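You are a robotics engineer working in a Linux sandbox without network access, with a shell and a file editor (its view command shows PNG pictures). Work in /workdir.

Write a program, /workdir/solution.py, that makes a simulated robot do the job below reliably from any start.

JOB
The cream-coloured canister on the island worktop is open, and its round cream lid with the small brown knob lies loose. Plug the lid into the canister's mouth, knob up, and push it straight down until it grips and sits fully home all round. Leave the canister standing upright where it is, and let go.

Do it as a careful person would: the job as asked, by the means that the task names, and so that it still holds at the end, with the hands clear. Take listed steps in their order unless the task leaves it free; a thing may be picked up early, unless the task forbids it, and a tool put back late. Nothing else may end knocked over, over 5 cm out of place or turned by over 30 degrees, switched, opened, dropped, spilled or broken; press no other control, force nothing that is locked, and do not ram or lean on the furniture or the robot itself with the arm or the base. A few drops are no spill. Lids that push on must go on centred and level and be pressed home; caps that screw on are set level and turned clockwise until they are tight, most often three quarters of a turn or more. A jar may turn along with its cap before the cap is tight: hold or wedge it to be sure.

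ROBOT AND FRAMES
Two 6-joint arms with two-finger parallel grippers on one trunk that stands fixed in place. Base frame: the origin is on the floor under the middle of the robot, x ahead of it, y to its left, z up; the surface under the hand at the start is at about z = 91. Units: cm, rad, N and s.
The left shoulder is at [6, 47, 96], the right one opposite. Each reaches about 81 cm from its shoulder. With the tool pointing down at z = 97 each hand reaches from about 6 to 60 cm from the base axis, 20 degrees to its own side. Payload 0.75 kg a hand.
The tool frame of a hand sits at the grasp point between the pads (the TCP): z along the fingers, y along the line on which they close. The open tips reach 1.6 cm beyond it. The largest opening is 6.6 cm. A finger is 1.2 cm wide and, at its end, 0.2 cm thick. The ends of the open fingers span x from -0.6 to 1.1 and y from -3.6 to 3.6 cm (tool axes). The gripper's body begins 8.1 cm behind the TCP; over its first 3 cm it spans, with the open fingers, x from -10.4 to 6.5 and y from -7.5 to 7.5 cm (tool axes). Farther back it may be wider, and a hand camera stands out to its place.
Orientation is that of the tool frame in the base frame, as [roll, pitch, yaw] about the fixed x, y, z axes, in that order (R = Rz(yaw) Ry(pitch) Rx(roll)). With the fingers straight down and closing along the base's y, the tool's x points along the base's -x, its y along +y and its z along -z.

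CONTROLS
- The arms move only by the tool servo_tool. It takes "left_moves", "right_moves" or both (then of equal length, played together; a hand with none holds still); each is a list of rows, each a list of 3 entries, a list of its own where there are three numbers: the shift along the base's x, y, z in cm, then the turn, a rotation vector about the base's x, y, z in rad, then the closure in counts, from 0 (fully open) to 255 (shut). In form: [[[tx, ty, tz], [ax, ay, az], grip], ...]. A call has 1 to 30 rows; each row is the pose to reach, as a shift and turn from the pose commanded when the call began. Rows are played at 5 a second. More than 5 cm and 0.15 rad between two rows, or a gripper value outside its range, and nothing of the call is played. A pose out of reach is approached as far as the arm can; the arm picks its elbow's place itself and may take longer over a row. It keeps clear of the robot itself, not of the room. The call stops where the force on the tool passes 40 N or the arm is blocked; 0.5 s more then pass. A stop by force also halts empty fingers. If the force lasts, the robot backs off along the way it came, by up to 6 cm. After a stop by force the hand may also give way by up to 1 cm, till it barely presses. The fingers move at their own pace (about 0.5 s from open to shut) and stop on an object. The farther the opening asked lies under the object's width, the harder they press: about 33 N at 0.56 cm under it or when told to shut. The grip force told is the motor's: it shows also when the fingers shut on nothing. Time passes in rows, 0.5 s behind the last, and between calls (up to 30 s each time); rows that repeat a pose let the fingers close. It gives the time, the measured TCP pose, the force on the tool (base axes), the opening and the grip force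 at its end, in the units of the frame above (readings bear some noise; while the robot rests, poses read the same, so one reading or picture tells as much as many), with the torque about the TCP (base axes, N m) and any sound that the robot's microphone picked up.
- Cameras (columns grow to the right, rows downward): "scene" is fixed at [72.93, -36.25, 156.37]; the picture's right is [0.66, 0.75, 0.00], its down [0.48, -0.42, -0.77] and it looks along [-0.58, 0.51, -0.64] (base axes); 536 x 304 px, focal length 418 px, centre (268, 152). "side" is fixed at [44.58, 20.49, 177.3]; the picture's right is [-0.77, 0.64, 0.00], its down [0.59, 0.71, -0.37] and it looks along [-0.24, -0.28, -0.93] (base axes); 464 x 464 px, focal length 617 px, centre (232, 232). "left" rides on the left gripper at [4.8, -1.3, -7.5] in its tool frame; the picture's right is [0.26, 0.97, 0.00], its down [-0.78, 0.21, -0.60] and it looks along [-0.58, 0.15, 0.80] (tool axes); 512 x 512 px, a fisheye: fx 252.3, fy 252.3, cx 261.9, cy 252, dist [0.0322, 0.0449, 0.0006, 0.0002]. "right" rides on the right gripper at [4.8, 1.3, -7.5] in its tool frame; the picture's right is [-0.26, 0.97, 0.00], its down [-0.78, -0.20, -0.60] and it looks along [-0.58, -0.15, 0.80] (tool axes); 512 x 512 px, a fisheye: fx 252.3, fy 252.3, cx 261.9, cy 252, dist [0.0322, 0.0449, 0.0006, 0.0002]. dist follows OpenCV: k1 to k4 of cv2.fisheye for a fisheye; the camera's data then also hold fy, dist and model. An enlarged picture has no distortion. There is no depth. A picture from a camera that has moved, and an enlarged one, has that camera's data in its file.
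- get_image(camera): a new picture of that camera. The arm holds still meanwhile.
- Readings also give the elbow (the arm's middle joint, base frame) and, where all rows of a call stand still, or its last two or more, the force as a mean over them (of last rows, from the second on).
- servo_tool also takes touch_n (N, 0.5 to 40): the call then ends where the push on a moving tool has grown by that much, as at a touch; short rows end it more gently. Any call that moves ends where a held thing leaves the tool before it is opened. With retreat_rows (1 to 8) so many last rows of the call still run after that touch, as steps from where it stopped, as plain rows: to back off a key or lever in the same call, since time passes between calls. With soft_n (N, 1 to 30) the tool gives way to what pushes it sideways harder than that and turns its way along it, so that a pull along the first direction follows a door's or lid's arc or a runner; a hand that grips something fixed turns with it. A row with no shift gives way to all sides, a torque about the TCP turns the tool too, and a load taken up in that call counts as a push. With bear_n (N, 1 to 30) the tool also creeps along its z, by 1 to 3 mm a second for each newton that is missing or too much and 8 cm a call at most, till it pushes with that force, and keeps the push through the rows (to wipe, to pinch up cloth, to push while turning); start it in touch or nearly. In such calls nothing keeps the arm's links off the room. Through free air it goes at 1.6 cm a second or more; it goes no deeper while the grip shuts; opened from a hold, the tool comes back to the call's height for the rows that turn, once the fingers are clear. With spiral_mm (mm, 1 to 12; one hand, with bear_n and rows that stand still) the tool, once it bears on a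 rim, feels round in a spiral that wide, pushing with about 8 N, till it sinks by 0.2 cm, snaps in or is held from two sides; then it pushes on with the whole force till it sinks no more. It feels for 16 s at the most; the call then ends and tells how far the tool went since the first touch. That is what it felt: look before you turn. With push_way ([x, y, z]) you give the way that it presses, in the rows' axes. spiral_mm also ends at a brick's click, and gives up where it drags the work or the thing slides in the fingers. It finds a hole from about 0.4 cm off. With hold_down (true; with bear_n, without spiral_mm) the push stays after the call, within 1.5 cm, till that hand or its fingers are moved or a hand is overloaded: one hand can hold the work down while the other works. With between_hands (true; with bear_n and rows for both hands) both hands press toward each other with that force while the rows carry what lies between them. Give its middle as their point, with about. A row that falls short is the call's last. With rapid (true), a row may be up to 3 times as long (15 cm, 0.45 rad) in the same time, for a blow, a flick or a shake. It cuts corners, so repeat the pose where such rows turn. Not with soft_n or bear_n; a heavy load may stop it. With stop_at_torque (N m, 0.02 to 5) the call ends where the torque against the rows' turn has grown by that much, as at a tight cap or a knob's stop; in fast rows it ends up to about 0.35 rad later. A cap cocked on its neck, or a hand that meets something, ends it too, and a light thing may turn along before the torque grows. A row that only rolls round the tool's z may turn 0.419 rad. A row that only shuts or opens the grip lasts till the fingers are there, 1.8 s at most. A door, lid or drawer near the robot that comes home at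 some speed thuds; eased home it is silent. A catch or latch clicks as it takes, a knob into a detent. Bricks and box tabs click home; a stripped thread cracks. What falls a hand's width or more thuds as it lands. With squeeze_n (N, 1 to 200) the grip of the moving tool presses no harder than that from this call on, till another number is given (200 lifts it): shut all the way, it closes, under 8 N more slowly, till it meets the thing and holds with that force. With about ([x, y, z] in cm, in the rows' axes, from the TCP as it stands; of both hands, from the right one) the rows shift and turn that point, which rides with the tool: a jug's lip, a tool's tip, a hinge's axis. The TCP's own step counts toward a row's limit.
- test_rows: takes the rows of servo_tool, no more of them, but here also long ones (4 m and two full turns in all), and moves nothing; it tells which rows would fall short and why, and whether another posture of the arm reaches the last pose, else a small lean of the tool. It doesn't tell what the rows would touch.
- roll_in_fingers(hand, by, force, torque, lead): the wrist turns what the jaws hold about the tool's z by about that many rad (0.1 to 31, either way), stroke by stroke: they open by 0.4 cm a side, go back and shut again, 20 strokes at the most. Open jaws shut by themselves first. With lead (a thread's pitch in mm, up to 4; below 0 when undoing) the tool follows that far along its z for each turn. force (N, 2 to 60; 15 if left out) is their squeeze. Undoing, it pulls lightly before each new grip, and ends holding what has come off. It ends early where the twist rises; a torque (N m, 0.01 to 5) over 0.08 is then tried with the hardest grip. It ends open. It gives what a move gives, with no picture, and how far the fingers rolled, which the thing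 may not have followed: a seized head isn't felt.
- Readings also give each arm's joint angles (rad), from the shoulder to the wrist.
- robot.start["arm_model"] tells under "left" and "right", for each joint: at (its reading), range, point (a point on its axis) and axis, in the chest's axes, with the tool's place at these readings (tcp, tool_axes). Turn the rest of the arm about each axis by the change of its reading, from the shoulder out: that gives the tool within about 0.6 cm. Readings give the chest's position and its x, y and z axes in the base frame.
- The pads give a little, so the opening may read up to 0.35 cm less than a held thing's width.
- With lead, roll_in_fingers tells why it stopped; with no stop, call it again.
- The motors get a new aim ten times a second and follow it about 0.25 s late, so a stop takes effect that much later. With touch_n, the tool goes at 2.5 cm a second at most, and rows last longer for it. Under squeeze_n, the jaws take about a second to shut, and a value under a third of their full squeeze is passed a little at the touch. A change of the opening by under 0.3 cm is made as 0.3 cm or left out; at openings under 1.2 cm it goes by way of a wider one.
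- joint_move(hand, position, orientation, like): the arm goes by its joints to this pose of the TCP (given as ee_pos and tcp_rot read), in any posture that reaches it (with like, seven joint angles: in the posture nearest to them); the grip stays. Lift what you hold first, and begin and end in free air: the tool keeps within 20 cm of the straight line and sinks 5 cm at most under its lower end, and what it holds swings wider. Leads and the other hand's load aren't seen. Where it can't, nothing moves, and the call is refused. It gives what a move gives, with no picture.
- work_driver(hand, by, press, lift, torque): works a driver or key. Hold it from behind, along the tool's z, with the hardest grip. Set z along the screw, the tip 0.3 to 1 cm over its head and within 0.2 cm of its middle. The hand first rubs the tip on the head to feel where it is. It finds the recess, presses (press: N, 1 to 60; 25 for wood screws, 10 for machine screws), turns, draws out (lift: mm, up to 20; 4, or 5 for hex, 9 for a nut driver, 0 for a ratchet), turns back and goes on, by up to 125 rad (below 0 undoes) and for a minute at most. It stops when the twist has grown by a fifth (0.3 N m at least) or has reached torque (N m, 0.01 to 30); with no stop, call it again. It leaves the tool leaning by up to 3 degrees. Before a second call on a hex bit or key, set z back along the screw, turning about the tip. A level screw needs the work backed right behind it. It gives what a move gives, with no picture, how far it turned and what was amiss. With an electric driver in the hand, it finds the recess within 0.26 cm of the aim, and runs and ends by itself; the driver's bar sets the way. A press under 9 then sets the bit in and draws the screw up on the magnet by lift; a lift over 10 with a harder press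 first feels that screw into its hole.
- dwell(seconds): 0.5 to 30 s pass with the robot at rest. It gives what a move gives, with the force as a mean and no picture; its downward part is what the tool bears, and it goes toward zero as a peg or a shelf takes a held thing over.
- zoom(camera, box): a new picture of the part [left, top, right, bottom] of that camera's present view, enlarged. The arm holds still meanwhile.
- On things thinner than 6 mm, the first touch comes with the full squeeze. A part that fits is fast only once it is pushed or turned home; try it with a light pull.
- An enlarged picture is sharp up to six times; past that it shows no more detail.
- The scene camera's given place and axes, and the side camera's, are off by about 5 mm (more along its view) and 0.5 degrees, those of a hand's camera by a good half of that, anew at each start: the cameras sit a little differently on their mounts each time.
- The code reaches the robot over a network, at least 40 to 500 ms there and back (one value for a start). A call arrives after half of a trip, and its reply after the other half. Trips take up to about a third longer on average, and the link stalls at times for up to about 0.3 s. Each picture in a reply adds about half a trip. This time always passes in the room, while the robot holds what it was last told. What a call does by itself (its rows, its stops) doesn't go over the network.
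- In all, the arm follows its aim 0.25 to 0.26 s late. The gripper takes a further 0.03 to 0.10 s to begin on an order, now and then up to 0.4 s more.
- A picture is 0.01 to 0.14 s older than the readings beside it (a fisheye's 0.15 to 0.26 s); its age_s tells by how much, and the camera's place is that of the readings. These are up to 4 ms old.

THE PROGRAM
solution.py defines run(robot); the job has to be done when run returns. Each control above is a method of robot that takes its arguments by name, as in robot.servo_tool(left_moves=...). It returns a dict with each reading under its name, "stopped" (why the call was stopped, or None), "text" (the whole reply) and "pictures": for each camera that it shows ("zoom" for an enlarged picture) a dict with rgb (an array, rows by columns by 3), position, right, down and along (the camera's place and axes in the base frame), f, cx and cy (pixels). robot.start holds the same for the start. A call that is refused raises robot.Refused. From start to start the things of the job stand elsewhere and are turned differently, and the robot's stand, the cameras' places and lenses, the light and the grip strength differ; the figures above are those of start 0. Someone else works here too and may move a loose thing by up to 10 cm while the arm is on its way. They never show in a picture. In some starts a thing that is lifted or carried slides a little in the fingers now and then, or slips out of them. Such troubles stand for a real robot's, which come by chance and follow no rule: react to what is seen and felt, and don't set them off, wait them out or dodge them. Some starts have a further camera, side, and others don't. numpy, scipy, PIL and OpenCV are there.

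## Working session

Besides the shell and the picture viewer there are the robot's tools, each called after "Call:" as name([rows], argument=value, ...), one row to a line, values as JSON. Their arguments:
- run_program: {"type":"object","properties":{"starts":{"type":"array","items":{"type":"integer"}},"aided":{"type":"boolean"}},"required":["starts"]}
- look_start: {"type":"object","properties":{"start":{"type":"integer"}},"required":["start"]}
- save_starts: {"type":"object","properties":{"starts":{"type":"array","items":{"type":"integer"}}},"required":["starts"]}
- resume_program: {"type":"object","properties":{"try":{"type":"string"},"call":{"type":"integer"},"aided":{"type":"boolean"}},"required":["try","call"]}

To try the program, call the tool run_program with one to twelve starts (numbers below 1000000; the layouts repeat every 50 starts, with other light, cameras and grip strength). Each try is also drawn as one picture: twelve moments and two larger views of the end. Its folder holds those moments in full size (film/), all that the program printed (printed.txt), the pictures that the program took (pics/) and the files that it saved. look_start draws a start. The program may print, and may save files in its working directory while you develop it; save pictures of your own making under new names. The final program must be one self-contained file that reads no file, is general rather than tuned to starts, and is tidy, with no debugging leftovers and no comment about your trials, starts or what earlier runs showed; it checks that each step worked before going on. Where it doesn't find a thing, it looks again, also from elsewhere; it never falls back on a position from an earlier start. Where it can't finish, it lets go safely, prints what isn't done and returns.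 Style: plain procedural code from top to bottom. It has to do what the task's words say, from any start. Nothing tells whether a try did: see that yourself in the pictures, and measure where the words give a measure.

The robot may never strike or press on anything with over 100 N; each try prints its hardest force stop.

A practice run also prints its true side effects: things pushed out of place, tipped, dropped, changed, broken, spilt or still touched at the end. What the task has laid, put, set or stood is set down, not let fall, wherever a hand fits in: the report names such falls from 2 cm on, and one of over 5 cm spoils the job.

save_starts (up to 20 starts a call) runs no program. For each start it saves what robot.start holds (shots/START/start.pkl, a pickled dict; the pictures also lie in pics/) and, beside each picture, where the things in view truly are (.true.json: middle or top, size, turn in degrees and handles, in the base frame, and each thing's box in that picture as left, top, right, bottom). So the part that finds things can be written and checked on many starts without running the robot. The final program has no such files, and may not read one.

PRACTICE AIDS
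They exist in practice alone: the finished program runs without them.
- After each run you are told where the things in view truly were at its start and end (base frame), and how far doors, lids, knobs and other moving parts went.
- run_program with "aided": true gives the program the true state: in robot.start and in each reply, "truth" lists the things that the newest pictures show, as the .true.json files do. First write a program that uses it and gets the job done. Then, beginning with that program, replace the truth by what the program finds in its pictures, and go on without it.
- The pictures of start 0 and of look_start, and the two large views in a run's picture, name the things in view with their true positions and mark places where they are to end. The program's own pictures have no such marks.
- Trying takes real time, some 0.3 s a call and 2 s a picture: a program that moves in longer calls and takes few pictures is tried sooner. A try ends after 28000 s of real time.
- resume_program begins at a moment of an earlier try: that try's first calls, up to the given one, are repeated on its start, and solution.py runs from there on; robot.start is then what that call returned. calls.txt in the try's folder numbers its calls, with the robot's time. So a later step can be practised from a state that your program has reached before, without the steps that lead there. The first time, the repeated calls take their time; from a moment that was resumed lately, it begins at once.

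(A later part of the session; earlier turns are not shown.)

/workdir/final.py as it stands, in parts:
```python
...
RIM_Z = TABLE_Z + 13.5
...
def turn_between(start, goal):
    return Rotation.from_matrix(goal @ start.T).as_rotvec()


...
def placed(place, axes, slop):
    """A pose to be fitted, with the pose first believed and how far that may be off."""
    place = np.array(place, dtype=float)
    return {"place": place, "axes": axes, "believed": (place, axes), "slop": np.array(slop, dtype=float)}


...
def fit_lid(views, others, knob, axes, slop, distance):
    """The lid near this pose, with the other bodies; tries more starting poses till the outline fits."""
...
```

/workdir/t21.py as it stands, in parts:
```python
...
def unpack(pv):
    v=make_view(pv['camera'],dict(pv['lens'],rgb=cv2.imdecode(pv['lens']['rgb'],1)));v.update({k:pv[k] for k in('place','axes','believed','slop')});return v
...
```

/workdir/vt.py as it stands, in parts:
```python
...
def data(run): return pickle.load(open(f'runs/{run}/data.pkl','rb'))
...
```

```bash
cd /workdir; grep -E "watch|Setback|snap|pop|set_cam|fit_can" runs/020_start267/log.txt | cut -c1-150 | head -70; cat t10.py; cat src/z_debug.py
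```

```text
4  fit_can [ 24.3  20.2 104.5] None [('scene', 0)] | L[50.0, 12.0, 93.2]/0 C[39.0, -17.8]/0
4  fit_can [ 47.1  37.  104.5] None [('scene', 0)] | L[50.0, 12.0, 93.2]/0 C[39.0, -17.8]/0
4  fit_can [ 61.8  37.3 104.5] None [('scene', 0)] | L[50.0, 12.0, 93.2]/0 C[39.0, -17.8]/0
4  fit_can [ 41.1 -17.6 104.5] [ 38.84 -16.61 104.5 ] [('scene', 1)] | L[50.0, 12.0, 93.2]/0 C[39.0, -17.8]/0
14  fit_can [ 39.   46.8 104.5] None [('scene', 0)] | L[50.0, 12.0, 93.2]/0 C[39.0, -17.8]/0
14  fit_can [ 15.9  34.2 104.5] None [('scene', 0)] | L[50.0, 12.0, 93.2]/0 C[39.0, -17.8]/0
14  fit_can [ 46.7  37.7 104.5] None [('scene', 0)] | L[50.0, 12.0, 93.2]/0 C[39.0, -17.8]/0
14  fit_can [ 32.7  37.3 104.5] None [('scene', 0)] | L[50.0, 12.0, 93.2]/0 C[39.0, -17.8]/0
31  fit_can [ 47.8  17.4 104.5] None [('scene', 0)] | L[50.0, 11.9, 93.2]/0 C[39.0, -17.8]/0
31  fit_can [ 39.4  22.3 104.5] None [('scene', 0)] | L[50.0, 11.9, 93.2]/0 C[39.0, -17.8]/0
31  fit_can [ 16.3  33.8 104.5] None [('scene', 0)] | L[50.0, 12.0, 93.2]/0 C[39.0, -17.8]/0
31  fit_can [ 47.1  37.  104.5] None [('scene', 0)] | L[50.0, 12.0, 93.2]/0 C[39.0, -17.8]/0
60  fit_can [ 47.1  37.  104.5] None [('scene', 0)] | L[41.5, 9.7, 93.2]/0 C[39.0, -17.8]/0
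60  fit_can [ 61.8  37.3 104.5] None [('scene', 0)] | L[41.5, 9.7, 93.2]/0 C[39.0, -17.8]/0
60  fit_can [ 41.1 -17.6 104.5] [ 38.82 -16.58 104.5 ] [('scene', 1)] | L[41.5, 9.7, 93.2]/0 C[39.0, -17.8]/0
67  fit_can [ 16.6  31.  104.5] None [('scene', 0)] | L[41.5, 9.7, 93.2]/0 C[39.0, -17.8]/0
67  fit_can [ 47.1  37.  104.5] None [('scene', 0)] | L[41.5, 9.7, 93.2]/0 C[39.0, -17.8]/0
67  fit_can [ 61.8  37.3 104.5] None [('scene', 0)] | L[41.5, 9.7, 93.2]/0 C[39.0, -17.8]/0
67  fit_can [ 41.1 -17.6 104.5] [ 38.83 -16.6  104.5 ] [('scene', 1)] | L[41.5, 9.7, 93.2]/0 C[39.0, -17.8]/0
104  fit_can [ 47.1  37.  104.5] None [('scene', 0)] | L[41.4, 8.0, 93.2]/0 C[39.0, -17.8]/0
104  fit_can [ 61.8  37.3 104.5] None [('scene', 0)] | L[41.4, 8.0, 93.2]/0 C[39.0, -17.8]/0
104  fit_can [ 25.   21.2 104.5] None [('scene', 0)] | L[41.4, 8.0, 93.2]/0 C[39.0, -17.8]/0
104  fit_can [ 41.1 -17.6 104.5] [ 38.83 -16.6  104.5 ] [('scene', 1)] | L[41.4, 8.0, 93.2]/0 C[39.0, -17.8]/0
108  fit_can [ 61.8  37.3 104.5] None [('scene', 0)] | L[41.4, 8.0, 93.2]/0 C[39.0, -17.8]/0
108  fit_can [ 47.1  37.  104.5] None [('scene', 0)] | L[41.4, 8.0, 93.2]/0 C[39.0, -17.8]/0
108  fit_can [ 41.1 -17.6 104.5] [ 38.78 -16.55 104.5 ] [('scene', 1)] | L[41.4, 8.0, 93.2]/0 C[39.0, -17.8]/0
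145  fit_can [ 47.1  37.  104.5] None [('scene', 0)] | L[38.2, 6.2, 93.2]/0 C[39.0, -17.8]/0
145  fit_can [ 61.8  37.3 104.5] None [('scene', 0)] | L[38.2, 6.2, 93.2]/0 C[39.0, -17.8]/0
145  fit_can [ 41.1 -17.6 104.5] [ 38.83 -16.59 104.5 ] [('scene', 1)] | L[38.2, 6.2, 93.2]/0 C[39.0, -17.8]/0
148  fit_can [ 47.1  37.  104.5] None [('scene', 0)] | L[38.2, 6.2, 93.2]/0 C[39.0, -17.8]/0
148  fit_can [ 61.8  37.3 104.5] None [('scene', 0)] | L[38.2, 6.2, 93.2]/0 C[39.0, -17.8]/0
148  fit_can [ 41.1 -17.6 104.5] [ 38.8  -16.57 104.5 ] [('scene', 1)] | L[38.2, 6.2, 93.2]/0 C[39.0, -17.8]/0
166  fit_can [ 25.4  20.5 104.5] None [('scene', 0)] | L[38.2, 6.2, 93.2]/0 C[39.0, -17.8]/0
166  fit_can [ 47.1  37.  104.5] None [('scene', 0)] | L[38.2, 6.2, 93.2]/0 C[39.0, -17.8]/0
166  fit_can [ 61.8  37.3 104.5] None [('scene', 0)] | L[38.2, 6.2, 93.2]/0 C[39.0, -17.8]/0
166  fit_can [ 41.1 -17.6 104.5] [ 38.83 -16.6  104.5 ] [('scene', 1)] | L[38.2, 6.2, 93.2]/0 C[39.0, -17.8]/0
169  fit_can [ 25.   20.2 104.5] None [('scene', 0)] | L[38.2, 6.2, 93.2]/0 C[39.0, -17.8]/0
169  fit_can [ 47.1  37.  104.5] None [('scene', 0)] | L[38.2, 6.2, 93.2]/0 C[39.0, -17.8]/0
169  fit_can [ 61.8  37.3 104.5] None [('scene', 0)] | L[38.2, 6.2, 93.2]/0 C[39.0, -17.8]/0
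169  fit_can [ 41.1 -17.6 104.5] [ 38.82 -16.59 104.5 ] [('scene', 1)] | L[38.2, 6.2, 93.2]/0 C[39.0, -17.8]/0
190  fit_can [ 47.1  37.  104.5] None [('scene', 0)] | L[37.0, 3.5, 111.9]/2 C[39.0, -17.8]/0
190  fit_can [ 61.8  37.3 104.5] None [('scene', 0)] | L[37.0, 3.5, 111.9]/2 C[39.0, -17.8]/0
190  fit_can [ 41.1 -17.6 104.5] [ 38.87 -16.62 104.5 ] [('scene', 1)] | L[37.0, 3.5, 111.9]/2 C[39.0, -17.8]/0
201  fit_can [ 38.9 -16.6 104.5] [ 38.52 -16.7  104.5 ] [('left', 1), ('scene', 1)] | L[39.2, -29.7, 113.1]/1 C[39.0, -17.8]/0
207  watch gap 4.23 off 1.42 lean 1.4 err [0.03 0.05 0.03] 47/96/98/57 50/77/98/94 | L[38.4, -16.5, 110.9]/2 C[39.0, -17.8]/0
212  watch gap 2.96 off 0.06 lean 0.7 err [ 0.06 -0.1   0.06] 47/73/98/59 46/77/98/94 | L[38.9, -17.7, 109.6]/1 C[39.0, -17.8]/0
216  watch gap 1.37 off 0.25 lean 1.2 err [ 0.09 -0.02  0.07] 54/69/98/74 46/74/98/93 | L[38.7, -17.8, 108.0]/1 C[39.0, -17.8]/0
218  watch gap 1.47 off 0.06 lean 0.4 err [ 0.02 -0.05  0.17] 52/73/96/59 46/75/98/93 | L[39.0, -17.7, 108.0]/1 C[39.0, -17.8]/0
221  watch gap 0.36 off 0.23 lean 0.2 err [-0.21  0.21 -0.04] 52/72/0/57 46/66/85/98 | L[39.0, -17.9, 107.1]/1 C[39.0, -17.8]/0
226  watch gap 0.65 off 0.17 lean 0.3 err [-0.35  0.3  -0.05] 52/70/0/65 49/62/0/98 | L[39.2, -18.0, 107.4]/2 C[39.0, -17.8]/0
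230  watch gap 0.61 off 0.17 lean 0.3 err [-0.38  0.33 -0.09] 52/69/0/65 49/61/0/98 | L[39.2, -18.1, 107.4]/2 C[39.0, -17.8]/0
234  watch gap 0.64 off 0.07 lean 1.4 err [-0.4   0.4  -0.06] 42/88/0/70 47/62/2/98 | L[39.4, -18.1, 107.4]/2 C[39.0, -17.8]/0
237  watch gap 0.03 off 0.06 lean 0.8 err [-0.37  0.41 -0.07] 42/86/0/72 47/60/0/98 | L[39.3, -18.2, 106.8]/1 C[39.0, -17.8]/0
239  watch gap -0.03 off 0.09 lean 0.1 err [-0.39  0.39 -0.03] 42/86/0/73 47/60/0/98 | L[39.4, -18.1, 106.7]/0 C[39.0, -17.8]/0
242  watch gap -0.13 off 0.14 lean 2.2 err [-0.39  0.47 -0.03] 42/86/0/74 47/60/0/98 | L[39.5, -18.2, 106.6]/2 C[39.0, -17.8]/0
245  watch gap -0.06 off 0.07 lean 2.4 err [-0.31  0.38  0.03] 42/86/0/74 46/61/0/98 | L[39.3, -18.4, 106.6]/2 C[39.0, -17.9]/0
247  watch gap -0.15 off 0.08 lean 3.6 err [-0.37  0.44  0.05] 42/87/0/73 50/59/0/97 | L[39.4, -18.4, 106.5]/4 C[39.0, -17.9]/0
252  watch gap 1.52 off 0.65 lean 4.9 err [0.02 0.05 0.02] 46/90/98/65 50/69/98/98 | L[39.5, -18.2, 108.2]/5 C[38.8, -18.1]/0
257  watch gap 1.97 off 0.09 lean 0.8 err [-0.01 -0.01 -0.03] 49/90/98/68 48/75/98/98 | L[38.9, -18.1, 108.7]/1 C[38.8, -18.1]/0
259  watch gap 0.96 off 0.08 lean 0.6 err [0.01 0.08 0.06] 51/88/99/68 49/76/98/98 | L[38.7, -18.2, 107.6]/0 C[38.8, -18.1]/0
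262  watch gap 0.38 off 0.06 lean 0.4 err [-0.08  0.13  0.18] 46/84/99/63 51/61/0/98 | L[38.9, -18.3, 106.9]/0 C[38.8, -18.1]/0
265  watch gap -0.17 off 0.09 lean 1.3 err [ 0.05 -0.13  0.23] 56/76/0/73 51/55/0/98 | L[38.8, -18.1, 106.3]/0 C[38.8, -18.1]/0
267  watch gap -0.71 off 0.29 lean 1.1 err [-0.13  0.12  0.19] 56/74/0/63 48/57/0/98 | L[38.7, -18.1, 105.8]/0 C[38.8, -18.1]/0
270 HEARD snap  ft | L[38.8, -18.0, 105.3]/0 C[38.8, -18.1]/0
272 set_grip right [38.68, -18.69, 107.58] F [1.8, -0.5, -2.2] w 3.45 snap | L[38.8, -18.1, 105.3]/0 C[38.8, -18.1]/0
277 set_grip right [38.8, -18.61, 108.6] F [1.1, -0.4, -4.5] w 6.55 snap | L[38.8, -18.1, 105.3]/0 C[38.8, -18.1]/0
278 let_go right [34.92, -21.69, 115.08] F [1.5, 1.2, -8.4] w 6.55 snap | L[38.8, -18.1, 105.3]/0 C[38.8, -18.1]/0
278 press_home right [34.92, -21.69, 115.08] F [1.5, 1.2, -8.4] w 6.55 snap | L[38.8, -18.1, 105.3]/0 C[38.8, -18.1]/0
279  watch gap -1.27 off 0.51 lean 0.9 err [-0.34  0.33  0.13] 94/78/0/82 88/72/0/98 | L[38.8, -18.1, 105.3]/0 C[38.8, -18.1]/0
281 rise left [30.64, -0.87, 118.91] F [-0.1, 0.9, -0.7] w 6.58 snap | L[38.8, -18.1, 105.3]/0 C[38.8, -18.1]/0
from vt import *
import sys
D=data(sys.argv[1]);ts=[float(x) for x in sys.argv[2:]]
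ims=[]
for t in ts:
    rs=[r for r in D['rec'] if r['kind']=='lid' and abs(r['t']-t)<0.8]
    if not rs: print('none',t);continue
    r=rs[0]
    for pv in r['views']:
        lens=dict(pv['lens'],rgb=cv2.imdecode(pv['lens']['rgb'],1))
        v=make_view(pv['camera'],lens);v.update({k:pv[k] for k in('place','axes','believed','slop')})
        print(t,r['t'],len(rs),pv['camera'],r['args'][0].round(1),r['out'][0]['lid']['place'].round(1),{k:round(x,2) for k,x in r['out'][2][0].items()})
        ims.append(draw(v,r['out'][0],f"{t:.0f} {pv['camera']}",k=1,crop=False))
cv2.imwrite('my/m.png',np.vstack([np.hstack(ims[i:i+3]+[np.zeros_like(ims[0])]*(3-len(ims[i:i+3]))) for i in range(0,len(ims),3)]))


import pickle, functools, traceback
_T = {}; _LOG = []; _REC = []; _S = {}
def _upd(r):
    for t in (r.get('truth') or []):
        if t['name'] in ('lid', 'canister'): _T[t['name']] = t
    if 't' in r: _S['t'] = r['t']
    if r.get('heard'): _say('HEARD', r['heard'], 'pic' * bool(r.get('pictures')), 'ft' * ('left_ft_force' in r))
    return r
def _tr():
    l, c = _T.get('lid'), _T.get('canister')
    return (f" | L{l['centre']}/{l['tilt']}" if l else '') + (f" C{c['centre'][:2]}/{c['tilt']}" if c else '')
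def _say(*a): _LOG.append(f"{_S.get('t',0):.0f} " + ' '.join(str(x) for x in a) + _tr())
class _Spy:
    def __init__(s, r): s.r = r; s.start = _upd(r.start); s.Refused = r.Refused
    def __getattr__(s, n):
        return lambda **k: _upd(getattr(s.r, n)(**k))
def _wrap(name, after):
    f = globals()[name]
    def g(*a, **k):
        out = f(*a, **k); after(out, *a, **k); return out
    globals()[name] = g
def _pack(v): return {**{k: v[k] for k in ('camera', 'place', 'axes', 'believed', 'slop')}, 'lens': {**v['lens'], 'rgb': cv2.imencode('.png', v['lens']['rgb'])[1]}}
def _sh(seen): return ' '.join('/'.join(str(int(100 * s[k])) for k in ('knob', 'lid', 'mouth', 'wall')) for s in seen)
def _a(out, views, others, *rest_):
    _S['seen'] = _sh(out[2]); _REC.append(dict(kind='lid', t=_S.get('t'), views=[_pack(v) for v in views], others=others, args=rest_, out=out, truth=dict(_T)))
_wrap('fit_lid', _a)
def _a(out, zooms, place, lid=None):
    _say(' fit_can', place.round(1), out and out['place'].round(2), [(v['camera'], int(v['shows_can'])) for v in zooms])
    _REC.append(dict(kind='can', t=_S.get('t'), views=[_pack(v) for v in zooms], place=place, lid=lid, out=out, truth=dict(_T)))
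_wrap('fit_canister', _a)
_wrap('spot_lid', lambda o, st, v: _say('spot_lid', [x['camera'] for x in v], o and o['place'].round(1), _S.get('seen')))
_wrap('plan', lambda o, st, k, c, sp: _say('PLAN', o[0], round(np.degrees(tilt_of(o[1]))), o[2] and o[2][0].round(1), len(sp)))
_wrap('sight_lid', lambda o, st, h, l, d: _say(' sight', o[1].round(2), _S['seen'], 'fing %.2f' % st['fingertips'][h][0]))
def _a(o, st, v, *r):
    g, off, ln = fit_on_canister(*o); e = ''
    if 'lid' in _T and 'canister' in _T:
        e = (o[0]['place'] - 1.65 * o[0]['axes'][:, 2] - o[1]['place'] - (np.array(_T['lid']['centre']) - np.r_[_T['canister']['centre'][:2], RIM_Z])).round(2)
    _say(' watch gap %.2f off %.2f lean %.1f' % (g, off, np.degrees(ln)), 'err', e, _S['seen'])
_wrap('watch', _a)
for _n in ('set_grip', 'rise', 'press_home', 'let_go', 'lay_down', 'carry_over', 'approach'):
    _wrap(_n, lambda o, st, h, *r, _n=_n: _say(_n, h, st['reading'][h + '_ee_pos'], 'F', st['reading'][h + '_ft_force'], 'w', st['reading'][h + '_gripper_width'], 'snap' * st['seated']))
_MOV = []
_play = play_rows
def play_rows(state, hand, shifts, turns):
    b = state['reading']
    try: _play(state, hand, shifts, turns)
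    finally:
        pick = lambda r: {k[len(hand) + 1:]: v for k, v in r.items() if k.startswith(hand)}
        _MOV.append(dict(t=_S.get('t'), hand=hand, n=len(shifts), shift=np.array(shifts[-1]), turn=np.array(turns[-1]), before=pick(b), after=pick(state['reading']), by=traceback.extract_stack()[-2].name, ctx=[f.name for f in traceback.extract_stack()[-6:-1]], heard=state['reading'].get('heard'), truth=dict(_T)))
_work = work
def work(state):
    try: return _work(state)
    except Setback as e: _say('SETBACK', e, [f.name for f in traceback.extract_tb(e.__traceback__)][2:]); raise
_run = run
def run(robot):
    try: _run(_Spy(robot))
    finally:
        open('log.txt', 'w').write('\n'.join(_LOG) + '\n')
        pickle.dump(dict(rec=_REC, mov=_MOV, model=robot.start['arm_model'], chest=robot.start['chest position']), open('data.pkl', 'wb'))
```

```bash
cd /workdir; grep -E "watch|Setback|snap|pop|set_cam|fit_can" runs/020_start251/log.txt | cut -c1-150 | head -50; cat t28.py; cat t21.py
```

```text
4  fit_can [ 41.1  -4.  104.5] [ 40.91  -3.77 104.5 ] [('scene', 1)] | L[40.0, 22.0, 93.2]/0 C[40.6, -3.7]/0
14  fit_can [ 41.1  -4.  104.5] [ 40.93  -3.76 104.5 ] [('scene', 1)] | L[40.0, 22.0, 93.2]/0 C[40.6, -3.7]/0
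33  fit_can [ 41.1  -4.  104.5] [ 40.93  -3.77 104.5 ] [('scene', 1)] | L[40.1, 21.9, 110.9]/0 C[40.6, -3.7]/0
40  fit_can [ 40.9  -3.8 104.5] [ 40.71  -4.24 104.5 ] [('right', 1), ('scene', 1)] | L[40.8, 9.3, 112.0]/2 C[40.6, -3.7]/0
45  watch gap 4.19 off 0.47 lean 1.0 err [-0.    0.06  0.09] 25/91/96/89 45/60/83/73 | L[40.8, -4.2, 110.8]/1 C[40.6, -3.7]/0
48  watch gap 2.33 off 0.22 lean 1.0 err [0.04 0.   0.03] 24/89/95/89 46/59/82/64 | L[40.8, -3.8, 109.0]/1 C[40.6, -3.7]/0
50  watch gap 1.51 off 0.28 lean 1.0 err [-0.03  0.04  0.01] 33/91/96/90 45/61/99/71 | L[40.4, -3.8, 108.2]/1 C[40.6, -3.7]/0
53  watch gap 1.51 off 0.09 lean 1.1 err [ 0.01 -0.01  0.01] 28/94/95/89 46/59/99/65 | L[40.6, -3.6, 108.2]/1 C[40.6, -3.7]/0
56  watch gap 0.58 off 0.15 lean 1.2 err [-0.05  0.    0.08] 29/91/95/91 30/36/0/68 | L[40.6, -3.6, 107.2]/1 C[40.6, -3.7]/0
62  watch gap 1.10 off 0.19 lean 0.9 err [-0.05 -0.05  0.1 ] 37/91/95/90 45/57/98/62 | L[40.8, -3.7, 107.7]/1 C[40.6, -3.7]/0
67  watch gap 1.44 off 0.20 lean 1.3 err [-0.01 -0.    0.04] 23/90/92/91 46/58/98/64 | L[40.8, -3.7, 108.1]/1 C[40.6, -3.7]/0
70  watch gap 1.35 off 0.22 lean 1.7 err [-0.01 -0.04  0.05] 33/92/91/90 47/56/98/63 | L[40.8, -3.6, 108.0]/2 C[40.6, -3.7]/0
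74  watch gap 1.38 off 0.03 lean 0.1 err [ 0.   -0.06  0.08] 28/90/95/90 43/59/99/68 | L[40.6, -3.6, 108.0]/0 C[40.6, -3.7]/0
76  watch gap 0.55 off 0.27 lean 0.3 err [-0.05 -0.    0.15] 37/87/91/91 40/56/98/67 | L[40.4, -3.8, 107.1]/0 C[40.6, -3.7]/0
82  watch gap 0.70 off 0.11 lean 0.5 err [-0.09 -0.12  0.2 ] 37/88/96/89 36/38/4/61 | L[40.7, -3.7, 107.2]/0 C[40.6, -3.7]/0
88  watch gap 0.38 off 0.11 lean 0.8 err [-0.11 -0.07  0.18] 35/89/96/86 43/37/0/63 | L[40.8, -3.6, 106.9]/1 C[40.6, -3.7]/0
94  watch gap 0.65 off 0.13 lean 0.8 err [-0.14 -0.18  0.15] 37/89/93/89 39/39/24/61 | L[40.6, -3.6, 107.2]/1 C[40.6, -3.7]/0
101  watch gap 0.73 off 0.12 lean 1.1 err [-0.12 -0.18  0.13] 37/89/95/85 37/38/6/62 | L[40.6, -3.5, 107.3]/1 C[40.6, -3.7]/0
105  watch gap 0.89 off 0.04 lean 1.0 err [-0.15 -0.15  0.19] 37/89/97/85 35/43/7/63 | L[40.7, -3.6, 107.4]/1 C[40.6, -3.7]/0
109  watch gap 0.62 off 0.06 lean 0.9 err [-0.13 -0.19  0.22] 33/89/95/80 45/38/0/62 | L[40.7, -3.6, 107.1]/1 C[40.6, -3.7]/0
112  watch gap 0.28 off 0.32 lean 0.6 err [0.07 0.19 0.28] 48/57/1/85 47/38/0/70 | L[40.8, -3.7, 106.7]/1 C[40.6, -3.7]/0
117  watch gap 1.80 off 0.28 lean 1.2 err [0.03 0.06 0.3 ] 9/89/7/87 47/59/95/65 | L[40.8, -3.6, 108.2]/1 C[40.6, -3.7]/0
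119  watch gap 1.15 off 0.08 lean 0.1 err [-0.01  0.07  0.25] 33/89/2/78 46/56/98/68 | L[40.6, -3.7, 107.6]/0 C[40.6, -3.7]/0
122  watch gap 0.38 off 0.17 lean 0.9 err [0.13 0.27 0.28] 39/60/2/84 49/43/0/87 | L[40.4, -3.8, 106.8]/1 C[40.6, -3.7]/0
127  watch gap 0.65 off 0.13 lean 0.9 err [-0.    0.08  0.35] 14/73/1/85 20/55/65/68 | L[40.5, -3.9, 107.0]/0 C[40.6, -3.7]/0
133  watch gap 0.91 off 0.11 lean 0.7 err [-0.05 -0.04  0.41] 23/89/0/81 16/39/0/59 | L[40.6, -3.6, 107.2]/1 C[40.6, -3.7]/0
140  watch gap 1.02 off 0.19 lean 0.7 err [0.06 0.07 0.32] 28/88/0/78 38/58/98/69 | L[40.4, -3.7, 107.4]/1 C[40.6, -3.7]/0
142  watch gap 0.97 off 0.04 lean 0.5 err [0.01 0.05 0.37] 32/88/2/77 36/57/98/61 | L[40.6, -3.8, 107.3]/1 C[40.6, -3.7]/0
146  watch gap -0.06 off 0.40 lean 0.7 err [0.13 0.27 0.34] 7/56/0/88 43/39/0/85 | L[40.6, -3.6, 106.3]/1 C[40.6, -3.7]/0
151  watch gap 1.83 off 0.16 lean 1.1 err [0.06 0.17 0.33] 23/88/4/78 41/60/93/66 | L[40.7, -3.7, 108.2]/1 C[40.6, -3.6]/0
154  watch gap 0.76 off 0.15 lean 1.6 err [0.08 0.16 0.46] 23/71/1/88 24/53/95/71 | L[40.4, -3.8, 107.0]/1 C[40.6, -3.6]/0
161  watch gap 0.66 off 0.05 lean 0.2 err [0.02 0.14 0.36] 18/79/2/81 11/35/0/66 | L[40.6, -3.7, 107.0]/1 C[40.6, -3.6]/0
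166  watch gap 0.01 off 0.22 lean 0.7 err [0.18 0.33 0.41] 32/56/0/85 47/37/0/77 | L[40.5, -3.7, 106.3]/1 C[40.6, -3.6]/0
170  watch gap -0.44 off 0.28 lean 0.3 err [0.19 0.37 0.36] 18/58/0/86 42/38/0/83 | L[40.5, -3.7, 105.9]/0 C[40.6, -3.6]/0
174  watch gap -0.87 off 0.21 lean 0.4 err [0.13 0.29 0.33] 36/53/0/76 43/38/0/84 | L[40.5, -3.9, 105.5]/0 C[40.5, -3.8]/0
177 HEARD snap  ft | L[40.5, -4.0, 105.3]/0 C[40.5, -3.9]/0
180 set_grip left [40.33, -3.59, 107.38] F [6.5, -8.8, 12.6] w 3.46 snap | L[40.5, -3.9, 105.3]/0 C[40.5, -3.9]/0
184 set_grip left [40.53, -3.57, 108.39] F [-4.9, 5.5, -5.6] w 6.55 snap | L[40.5, -3.9, 105.3]/0 C[40.5, -3.9]/0
186 let_go left [37.69, 0.5, 114.44] F [11.3, -15.5, 4.5] w 6.55 snap | L[40.5, -3.9, 105.3]/0 C[40.5, -3.9]/0
186 press_home left [37.69, 0.5, 114.44] F [11.3, -15.5, 4.5] w 6.55 snap | L[40.5, -3.9, 105.3]/0 C[40.5, -3.9]/0
187  watch gap -1.12 off 0.27 lean 0.1 err [0.15 0.23 0.28] 56/60/0/87 91/56/0/96 | L[40.5, -3.9, 105.3]/0 C[40.5, -3.9]/0
187 rise left [37.65, 0.52, 114.41] F [11.8, -14.8, 3.6] w 6.55 snap | L[40.5, -3.9, 105.3]/0 C[40.5, -3.9]/0
193 rise right [29.42, -17.95, 119.53] F [0.0, 0.6, 0.4] w 6.6 snap | L[40.5, -3.9, 105.3]/0 C[40.5, -3.9]/0
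from t21 import *
import multiprocessing as mp,sys
cv2.setNumThreads(1)
_ne=nearest_edges
# (can slop, camera shift slop, camera turn slop, wall weight, anchor)
SET=eval(sys.argv[1])
src=open('src/b_fit.py').read();a=src.index('def fit(');b=src.index('def fit_lid(')
exec(src[a:b].replace('offsets, weights / spread ** 2','offsets, weights / spread ** 2 * (WW[0] if name=="wall" else 1)'))
WW=[1]
def one(run):
    D=data(run);out=[];seq=[]
    for r in D['rec']:
        if r['kind']=='lid' and r['others']:
            if r['args'][3]>0: seq.append([])
            if seq and r['args'][3]!=2.0: seq[-1].append(r)
    for S in [s for s in seq if len(s)>3][:2]:
        VV=[[unpack(p) for p in r['views']] for r in S]
        for drop in (0,1):
            if drop and (len(VV[0])<2 or VV[0][-1]['camera']!='side'): continue
            for si,(cs,ps,ts,ww,anchor) in enumerate(SET):
                WW[0]=ww;can=S[0]['others']['can']['place'];home=can
                for r,V in zip(S,VV):
                    V=[dict(v,slop=np.array([ps]*3+[ts]*3)) for v in V if not(drop and v['camera']=='side')]
                    c=placed(home if anchor else can,np.eye(3),[cs,cs,0,0,0,0]);c['place']=can
                    B,_,seen=fit_lid(V,{'can':c},r['out'][0]['lid']['place'],r['out'][0]['lid']['axes'],r['args'][2],0.0)
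                    can=B['can']['place'];l=B['lid'];m=max(s['mouth'] for s in seen)
                    T=r['truth'];e=l['place']-1.65*l['axes'][:,2]-can-(np.array(T['lid']['centre'])-np.r_[T['canister']['centre'][:2],RIM_Z])
                    if m>0.7: home=can
                    out.append((si,any(v['camera']=='side' for v in V),run,r['t'],T['lid']['centre'][2]-106.7,np.hypot(*e[:2]),e[2],np.mean([max(s['mouth'],s['wall']) for s in seen])))
    return out
if __name__=='__main__':
    runs=[d[5:-9] for d in sorted(glob.glob('runs/0[12][0679]_start*/data.pkl')) if d[5:8] in('016','017','019','020')]
    with mp.Pool(2) as P: R=sum(P.map(one,runs,1),[])
    for si,s in enumerate(SET):
        for side in (1,0):
            A=np.array([r[4:] for r in R if r[0]==si and r[1]==side and -0.8<r[4]<0.9]);H=np.array([r[4:] for r in R if r[0]==si and r[1]==side and r[4]<-1.3])
            print(s,'side' if side else 'none',len(A),'xy',np.percentile(A[:,1],[50,90,97,100]).round(2),'z',np.percentile(A[:,2],[1,50,90,100]).round(2),'home xy %.2f z %.2f..%.2f'%(H[:,1].max(),H[:,2].min(),H[:,2].max()),'share %.2f'%min(A[:,3].min(),H[:,3].min()))
from vt import *
import sys
def unpack(pv):
    v=make_view(pv['camera'],dict(pv['lens'],rgb=cv2.imdecode(pv['lens']['rgb'],1)));v.update({k:pv[k] for k in('place','axes','believed','slop')});return v
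def pad(im,h=520,w=520):
    s=min(h/im.shape[0],w/im.shape[1]);im=cv2.resize(im,None,fx=s,fy=s);o=np.zeros((h,w,3),np.uint8);o[:im.shape[0],:im.shape[1]]=im[:h,:w];return o
def save(ims,n=3):
    ims=[pad(i) for i in ims];cv2.imwrite('my/m.png',np.vstack([np.hstack(ims[i:i+n]+[np.zeros_like(ims[0])]*(n-len(ims[i:i+n]))) for i in range(0,len(ims),n)]))
if __name__=='__main__':
    D=data('019_start278');ims=[]
    for t in (42,82):
        r=[r for r in D['rec'] if r['kind']=='can' and abs(r['t']-t)<0.8][0]
        V=[unpack(p) for p in r['views']];B={'can':r['out']}
        print(fit([dict(v) for v in V],{'can':dict(r['out'])},(1.0,))[1])
        ims+=[draw(v,B,str(t),k=1,crop=False) for v in V]
    for t in (58,110):
        r=[r for r in D['rec'] if r['kind']=='lid' and abs(r['t']-t)<0.8][0];print(r['out'][2])
        ims+=[draw(unpack(p),r['out'][0],str(t),k=1,crop=False) for p in r['views']]
    save(ims)
```

```bash
cd /workdir; cat > t29.py <<'E'
from t21 import *
for run in sys.argv[1:]:
    D=data(run);first={}
    for r in D['rec']:
        if r['kind']=='lid' and r['others']:
            for p in r['views']:
                if p['camera'] in('left','right'):
                    L=p['lens'];pos=np.array(L['position']);A=np.column_stack([L['right'],L['down'],L['along']])
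                    if r['args'][3]>0: first[p['camera']]=(pos,A)
                    p0,A0=first[p['camera']]
                    print(run,round(r['t']),p['camera'],(pos-p0).round(2),np.degrees(turn_between(A0,A)).round(2),round(L['f']),round(L['cx'],1),round(L['cy'],1))
E
python3 t29.py 020_start251 020_start267 | cut -c1-120
python3 t10.py 020_start251 109 117 187
```

```text
020_start251 45 right [0. 0. 0.] [ 0. -0. -0.] 538 267.5 608.8
020_start251 48 right [ 0.01  0.02 -0.03] [-0.03  0.02  0.01] 538 267.5 608.8
020_start251 50 right [ 0.01  0.03 -0.05] [-0.05  0.03  0.02] 538 267.5 608.8
020_start251 53 right [ 0.02  0.03 -0.08] [-0.06  0.06  0.03] 538 267.5 608.8
020_start251 56 right [ 0.03  0.04 -0.1 ] [-0.08  0.07  0.03] 538 267.5 608.8
020_start251 62 right [ 0.04  0.06 -0.13] [-0.12  0.1   0.04] 538 267.5 608.8
020_start251 67 right [ 0.04  0.1  -0.14] [-0.16  0.1   0.05] 538 267.5 608.8
020_start251 70 right [ 0.04  0.11 -0.15] [-0.17  0.11  0.05] 538 267.5 608.8
020_start251 74 right [ 0.05  0.12 -0.16] [-0.19  0.12  0.05] 538 267.5 608.8
020_start251 76 right [ 0.05  0.12 -0.17] [-0.2   0.13  0.05] 538 267.5 608.8
020_start251 82 right [ 0.06  0.13 -0.18] [-0.21  0.14  0.05] 538 267.5 608.8
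020_start251 88 right [ 0.07  0.12 -0.2 ] [-0.22  0.15  0.04] 538 267.5 608.8
020_start251 94 right [ 0.08  0.13 -0.21] [-0.24  0.17  0.04] 538 267.5 608.8
020_start251 101 right [ 0.08  0.14 -0.22] [-0.25  0.18  0.04] 538 267.5 608.8
020_start251 105 right [ 0.08  0.14 -0.23] [-0.26  0.19  0.04] 538 267.5 608.8
020_start251 109 right [ 0.09  0.15 -0.23] [-0.27  0.2   0.04] 538 267.5 608.8
020_start251 112 right [ 0.09  0.15 -0.24] [-0.28  0.2   0.03] 538 267.5 608.8
020_start251 117 right [ 0.09  0.15 -0.24] [-0.28  0.21  0.03] 538 267.5 608.8
020_start251 119 right [ 0.09  0.15 -0.24] [-0.28  0.21  0.03] 538 267.5 608.8
020_start251 122 right [ 0.1   0.16 -0.25] [-0.29  0.22  0.03] 538 267.5 608.8
020_start251 127 right [ 0.11  0.18 -0.26] [-0.29  0.24  0.05] 538 267.5 608.8
020_start251 133 right [ 0.11  0.18 -0.27] [-0.3   0.25  0.05] 538 267.5 608.8
020_start251 140 right [ 0.11  0.19 -0.27] [-0.31  0.26  0.04] 538 267.5 608.8
020_start251 142 right [ 0.11  0.19 -0.27] [-0.31  0.26  0.04] 538 267.5 608.8
020_start251 146 right [ 0.12  0.19 -0.27] [-0.31  0.26  0.04] 538 267.5 608.8
020_start251 151 right [ 0.12  0.19 -0.28] [-0.31  0.27  0.04] 538 267.5 608.8
020_start251 154 right [ 0.12  0.19 -0.28] [-0.31  0.27  0.04] 538 267.5 608.8
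020_start251 161 right [ 0.12  0.19 -0.28] [-0.32  0.28  0.03] 538 267.5 608.8
020_start251 166 right [ 0.12  0.2  -0.28] [-0.32  0.28  0.03] 538 267.5 608.8
020_start251 170 right [ 0.12  0.2  -0.28] [-0.32  0.28  0.03] 538 267.5 608.8
020_start251 174 right [ 0.12  0.2  -0.29] [-0.32  0.29  0.03] 538 267.5 608.8
020_start251 187 right [ 0.12  0.2  -0.29] [-0.32  0.29  0.03] 538 267.5 608.8
020_start267 207 left [0. 0. 0.] [-0. -0. -0.] 555 246.3 582.5
020_start267 212 left [ 0.03 -0.04  0.  ] [-0.05 -0.02  0.01] 555 246.3 582.5
020_start267 216 left [ 0.04 -0.05  0.  ] [-0.06 -0.03  0.01] 555 246.3 582.5
020_start267 218 left [ 0.07 -0.06 -0.01] [-0.07 -0.02  0.02] 555 246.3 582.5
020_start267 221 left [ 0.08 -0.08 -0.03] [-0.07 -0.02  0.02] 555 246.3 582.5
020_start267 226 left [ 0.09 -0.1  -0.05] [-0.06 -0.02  0.02] 555 246.3 582.5
020_start267 230 left [ 0.07 -0.13 -0.05] [-0.04 -0.01  0.  ] 555 246.3 582.5
020_start267 234 left [ 0.07 -0.14 -0.07] [-0.02 -0.01  0.  ] 555 246.3 582.5
020_start267 237 left [ 0.08 -0.15 -0.08] [-0.01  0.    0.  ] 555 246.3 582.5
020_start267 239 left [ 0.08 -0.16 -0.1 ] [0.   0.01 0.  ] 555 246.3 582.5
020_start267 242 left [ 0.07 -0.15 -0.13] [-0.    0.01  0.01] 555 246.3 582.5
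020_start267 245 left [ 0.08 -0.16 -0.14] [0.01 0.02 0.01] 555 246.3 582.5
020_start267 247 left [ 0.08 -0.16 -0.15] [0.02 0.03 0.01] 555 246.3 582.5
020_start267 252 left [ 0.09 -0.17 -0.17] [0.04 0.04 0.01] 555 246.3 582.5
020_start267 257 left [ 0.1  -0.18 -0.2 ] [0.07 0.05 0.01] 555 246.3 582.5
020_start267 259 left [ 0.1  -0.19 -0.21] [0.08 0.05 0.01] 555 246.3 582.5
020_start267 262 left [ 0.11 -0.19 -0.21] [0.09 0.06 0.01] 555 246.3 582.5
020_start267 265 left [ 0.11 -0.19 -0.22] [0.09 0.07 0.01] 555 246.3 582.5
020_start267 267 left [ 0.11 -0.2  -0.23] [0.11 0.07 0.  ] 555 246.3 582.5
020_start267 279 left [ 0.13 -0.21 -0.24] [0.14 0.09 0.01] 555 246.3 582.5
020_start267 291 left [0. 0. 0.] [-0.  0.  0.] 550 246.4 594.8
020_start267 338 left [0. 0. 0.] [0. 0. 0.] 550 249.4 591.9
020_start267 344 left [-0.04 -0.02  0.  ] [-0.03  0.01 -0.01] 550 249.4 591.9
020_start267 346 left [-0.04 -0.04  0.  ] [-0.02  0.02 -0.02] 550 249.4 591.9
020_start267 349 left [-0.04 -0.05 -0.01] [-0.01  0.02 -0.02] 550 249.4 591.9
020_start267 352 left [-0.04 -0.06 -0.03] [ 0.01  0.04 -0.03] 550 249.4 591.9
020_start267 355 left [-0.04 -0.07 -0.04] [ 0.02  0.05 -0.04] 550 249.4 591.9
020_start267 358 left [-0.04 -0.12 -0.05] [ 0.06  0.07 -0.04] 550 249.4 591.9
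020_start267 361 left [-0.03 -0.13 -0.06] [ 0.08  0.08 -0.05] 550 249.4 591.9
020_start267 364 left [-0.03 -0.14 -0.08] [ 0.1   0.1  -0.05] 550 249.4 591.9
020_start267 367 left [-0.03 -0.14 -0.09] [ 0.12  0.11 -0.05] 550 249.4 591.9
020_start267 370 left [-0.01 -0.12 -0.12] [ 0.13  0.12 -0.07] 550 249.4 591.9
020_start267 373 left [-0.01 -0.13 -0.13] [ 0.14  0.13 -0.07] 550 249.4 591.9
020_start267 377 left [-0.01 -0.14 -0.15] [ 0.16  0.14 -0.07] 550 249.4 591.9
020_start267 382 left [ 0.   -0.15 -0.17] [ 0.18  0.16 -0.08] 550 249.4 591.9
020_start267 385 left [ 0.01 -0.16 -0.18] [ 0.2   0.17 -0.06] 550 249.4 591.9
020_start267 389 left [ 0.01 -0.17 -0.19] [ 0.22  0.18 -0.07] 550 249.4 591.9
020_start267 394 left [ 0.01 -0.18 -0.21] [ 0.23  0.19 -0.06] 550 249.4 591.9
020_start267 396 left [ 0.01 -0.18 -0.21] [ 0.24  0.19 -0.07] 550 249.4 591.9
020_start267 401 left [ 0.02 -0.19 -0.23] [ 0.26  0.2  -0.06] 550 249.4 591.9
020_start267 406 left [ 0.   -0.19 -0.25] [ 0.27  0.2  -0.07] 550 249.4 591.9
020_start267 408 left [ 0.   -0.2  -0.25] [ 0.27  0.21 -0.07] 550 249.4 591.9
020_start267 411 left [ 0.   -0.2  -0.26] [ 0.28  0.21 -0.07] 550 249.4 591.9
020_start267 414 left [ 0.   -0.2  -0.26] [ 0.28  0.22 -0.07] 550 249.4 591.9
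020_start267 419 left [ 0.   -0.21 -0.27] [ 0.29  0.22 -0.07] 550 249.4 591.9
020_start267 422 left [ 0.   -0.21 -0.28] [ 0.3   0.23 -0.07] 550 249.4 591.9
020_start267 424 left [ 0.   -0.21 -0.28] [ 0.3   0.23 -0.07] 550 249.4 591.9
020_start267 426 left [ 0.01 -0.21 -0.28] [ 0.31  0.23 -0.07] 550 249.4 591.9
020_start267 439 left [ 0.01 -0.22 -0.3 ] [ 0.32  0.24 -0.07] 550 249.4 591.9
020_start267 451 left [0. 0. 0.] [-0.  0. -0.] 550 238.7 603.3
109.0 108.6 1 right [ 40.7  -4.5 109. ] [ 40.7  -4.4 109. ] {'knob': np.float32(0.33), 'lid': np.float32(0.89), 'mouth': np.float32(0.96), 'wall': np.float32(0.8), 'one finger': 0.0, 'other finger': 0.0}
109.0 108.6 1 scene [ 40.7  -4.5 109. ] [ 40.7  -4.4 109. ] {'knob': np.float32(0.33), 'lid': np.float32(0.89), 'mouth': np.float32(0.96), 'wall': np.float32(0.8), 'one finger': 0.0, 'other finger': 0.0}
117.0 116.8 1 right [ 41.   -4.1 110.1] [ 40.9  -4.3 110.2] {'knob': np.float32(0.1), 'lid': np.float32(0.9), 'mouth': np.float32(0.08), 'wall': np.float32(0.88), 'one finger': 0.0, 'other finger': 0.0}
117.0 116.8 1 scene [ 41.   -4.1 110.1] [ 40.9  -4.3 110.2] {'knob': np.float32(0.1), 'lid': np.float32(0.9), 'mouth': np.float32(0.08), 'wall': np.float32(0.88), 'one finger': 0.0, 'other finger': 0.0}
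187.0 186.6 1 right [ 40.6  -4.5 107. ] [ 40.7  -4.4 107.2] {'knob': np.float32(0.56), 'lid': np.float32(0.6), 'mouth': 0.0, 'wall': np.float32(0.88), 'one finger': 0.0, 'other finger': 0.0}
187.0 186.6 1 scene [ 40.6  -4.5 107. ] [ 40.7  -4.4 107.2] {'knob': np.float32(0.56), 'lid': np.float32(0.6), 'mouth': 0.0, 'wall': np.float32(0.88), 'one finger': 0.0, 'other finger': 0.0}Traceback (most recent call last):
  File "/workdir/t10.py", line 14, in <module>
    cv2.imwrite('my/m.png',np.vstack([np.hstack(ims[i:i+3]+[np.zeros_like(ims[0])]*(3-len(ims[i:i+3]))) for i in range(0,len(ims),3)]))
                                      ~~~~~~~~~^^^^^^^^^^^^^^^^^^^^^^^^^^^^^^^^^^^^^^^^^^^^^^^^^^^^^^^^
    return _nx.concatenate(arrs, 1, dtype=dtype, casting=casting)
           ~~~~~~~~~~~~~~~^^^^^^^^^^^^^^^^^^^^^^^^^^^^^^^^^^^^^^^
ValueError: all the input array dimensions except for the concatenation axis must match exactly, but along dimension 0, the array at index 0 has size 512 and the array at index 1 has size 304
```

View /workdir/my/m.png

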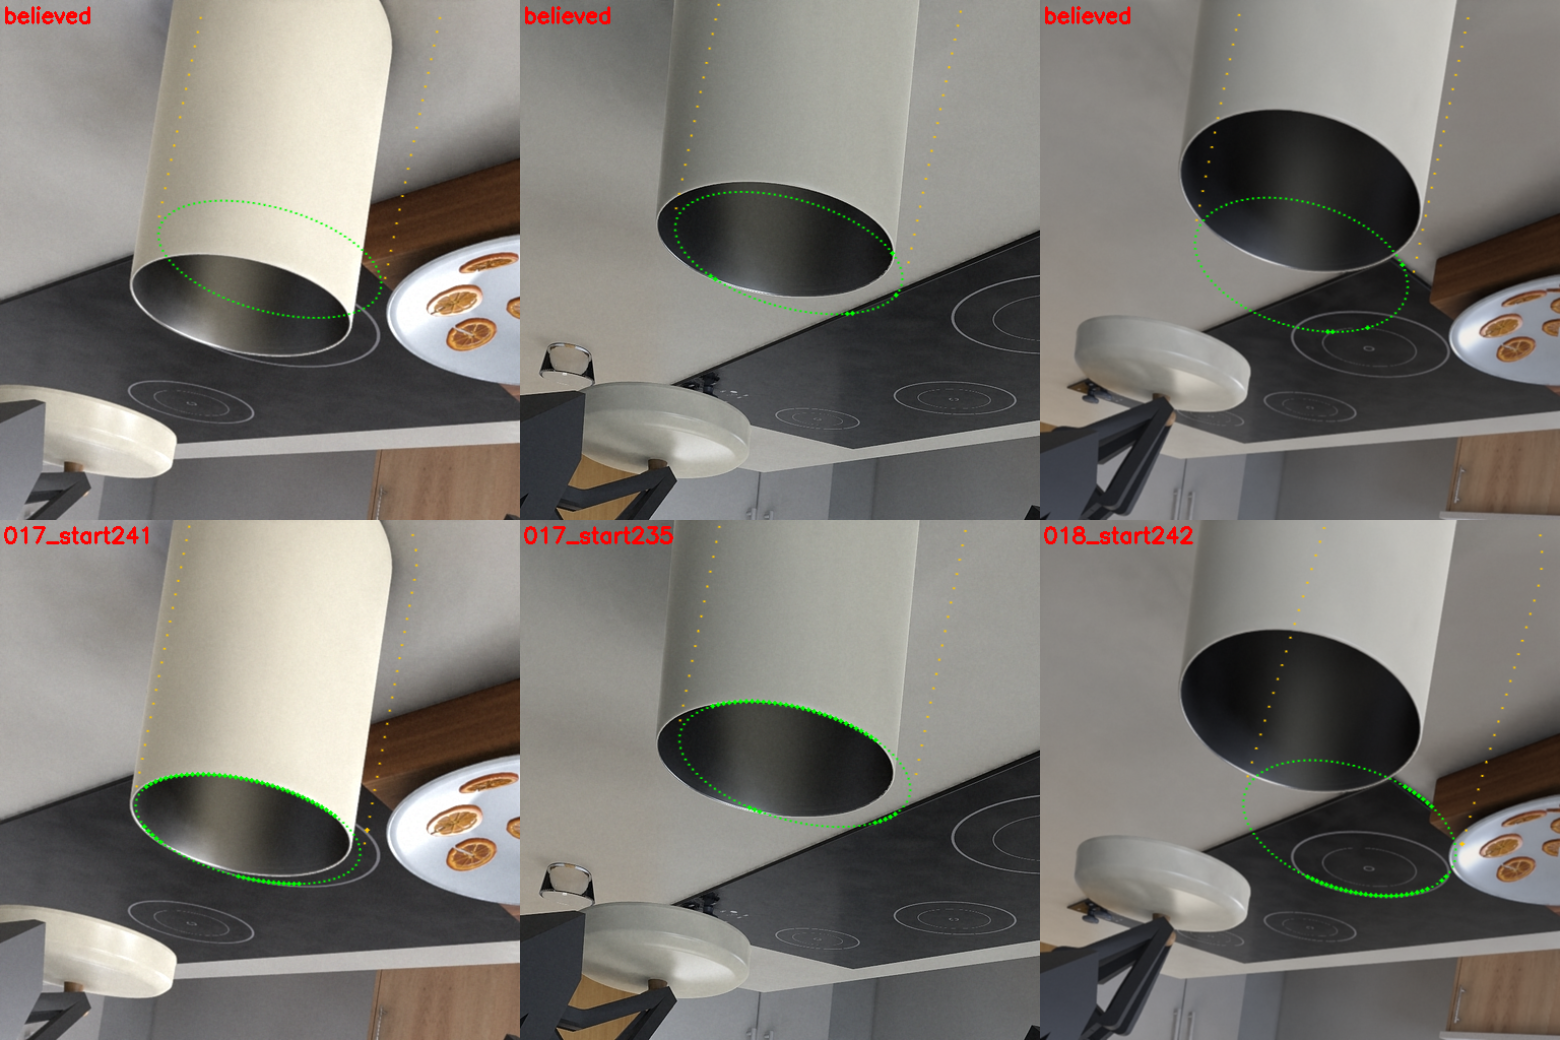

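```bash
cd /workdir; cat > t30.py <<'E'
from t21 import *
import multiprocessing as mp,sys
cv2.setNumThreads(1)
SET=eval(sys.argv[1])
def rd(L): return np.array(L['position']),np.column_stack([L['right'],L['down'],L['along']])
def one(run):
    D=data(run);out=[];seq=[];last=None
    for r in D['rec']:
        if r['kind']=='can': last=r
        if r['kind']=='lid' and r['others']:
            if r['args'][3]>0: seq.append((last,[]))
            if seq and r['args'][3]!=2.0: seq[-1][1].append(r)
    for c0,S in [s for s in seq if len(s[1])>3][:2]:
        R0={p['camera']:rd(p['lens']) for p in c0['views']}
        VV=[[unpack(p) for p in r['views']] for r in S]
        for drop in (0,1):
            if drop and (len(VV[0])<2 or VV[0][-1]['camera']!='side'): continue
            for si,(cs,ps,ts,follow) in enumerate(SET):
                can=S[0]['others']['can']['place']
                for r,V in zip(S,VV):
                    W=[]
                    for v in V:
                        if drop and v['camera']=='side': continue
                        p,A=v['believed'];p0,A0=R0[v['camera']];p1,A1=rd(v['lens'])
                        if follow: p,A=p+p1-p0,A@A0.T@A1
                        W.append(dict(v,**placed(p,A,[ps]*3+[ts]*3)))
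                    c=placed(can,np.eye(3),[cs,cs,0,0,0,0])
                    B,_,seen=fit_lid(W,{'can':c},r['out'][0]['lid']['place'],r['out'][0]['lid']['axes'],r['args'][2],0.0)
                    can=B['can']['place'];l=B['lid']
                    T=r['truth'];e=l['place']-1.65*l['axes'][:,2]-can-(np.array(T['lid']['centre'])-np.r_[T['canister']['centre'][:2],RIM_Z])
                    out.append((si,any(v['camera']=='side' for v in W),run,r['t'],T['lid']['centre'][2]-106.7,np.hypot(*e[:2]),e[2],np.mean([max(s['mouth'],s['wall']) for s in seen]),np.arccos(min(1,l['axes'][2,2]))))
    return out
if __name__=='__main__':
    runs=[d[5:-9] for d in sorted(glob.glob('runs/0*_start*/data.pkl')) if d[5:8] in sys.argv[2:]]
    with mp.Pool(2) as P: R=sum(P.map(one,runs,1),[])
    import pickle;pickle.dump(R,open('my/t30.pkl','wb'))
    for si,s in enumerate(SET):
        for side in (1,0):
            A=np.array([r[4:] for r in R if r[0]==si and r[1]==side and -0.8<r[4]<0.9]);H=np.array([r[4:] for r in R if r[0]==si and r[1]==side and r[4]<-1.3])
            if len(A): print(s,'side' if side else 'none',len(A),'xy',np.percentile(A[:,1],[50,90,97,100]).round(2),'z',np.percentile(A[:,2],[1,50,90,100]).round(2),'home xy %.2f z %.2f..%.2f lean %.3f'%(H[:,1].max(),H[:,2].min(),H[:,2].max(),H[:,4].max()),'share %.2f'%min(A[:,3].min(),H[:,3].min()))
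E
time python3 t30.py "[(.4,.08,.003,0),(.4,.08,.003,1),(.2,.03,.001,1),(.1,.015,.0005,1)]" 017 020
```

```text
(0.4, 0.08, 0.003, 0) side 52 xy [0.05 0.09 0.1  0.13] z [-0.12  0.05  0.12  0.23] home xy 0.06 z -0.16..0.09 lean 0.014 share 0.59
(0.4, 0.08, 0.003, 0) none 144 xy [0.07 0.28 0.55 0.61] z [-0.13  0.08  0.34  0.52] home xy 0.48 z -0.27..0.39 lean 0.019 share 0.45
(0.4, 0.08, 0.003, 1) side 52 xy [0.05 0.09 0.15 0.21] z [-0.14  0.06  0.1   0.23] home xy 0.04 z -0.16..0.09 lean 0.007 share 0.60
(0.4, 0.08, 0.003, 1) none 144 xy [0.07 0.17 0.33 0.6 ] z [-0.11  0.08  0.15  0.5 ] home xy 0.56 z -0.14..0.17 lean 0.014 share 0.51
(0.2, 0.03, 0.001, 1) side 52 xy [0.05 0.08 0.09 0.14] z [-0.03  0.07  0.15  0.21] home xy 0.03 z -0.01..0.10 lean 0.007 share 0.60
(0.2, 0.03, 0.001, 1) none 144 xy [0.06 0.16 0.24 0.32] z [-0.01  0.07  0.16  0.53] home xy 0.27 z -0.05..0.23 lean 0.018 share 0.47
(0.1, 0.015, 0.0005, 1) side 52 xy [0.04 0.08 0.09 0.14] z [-0.04  0.07  0.17  0.21] home xy 0.03 z 0.01..0.09 lean 0.007 share 0.59
(0.1, 0.015, 0.0005, 1) none 144 xy [0.05 0.1  0.18 0.33] z [-0.01  0.07  0.17  0.52] home xy 0.17 z -0.05..0.23 lean 0.020 share 0.47
real	5m18.410s
user	10m23.077s
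sys	0m0.779s
```

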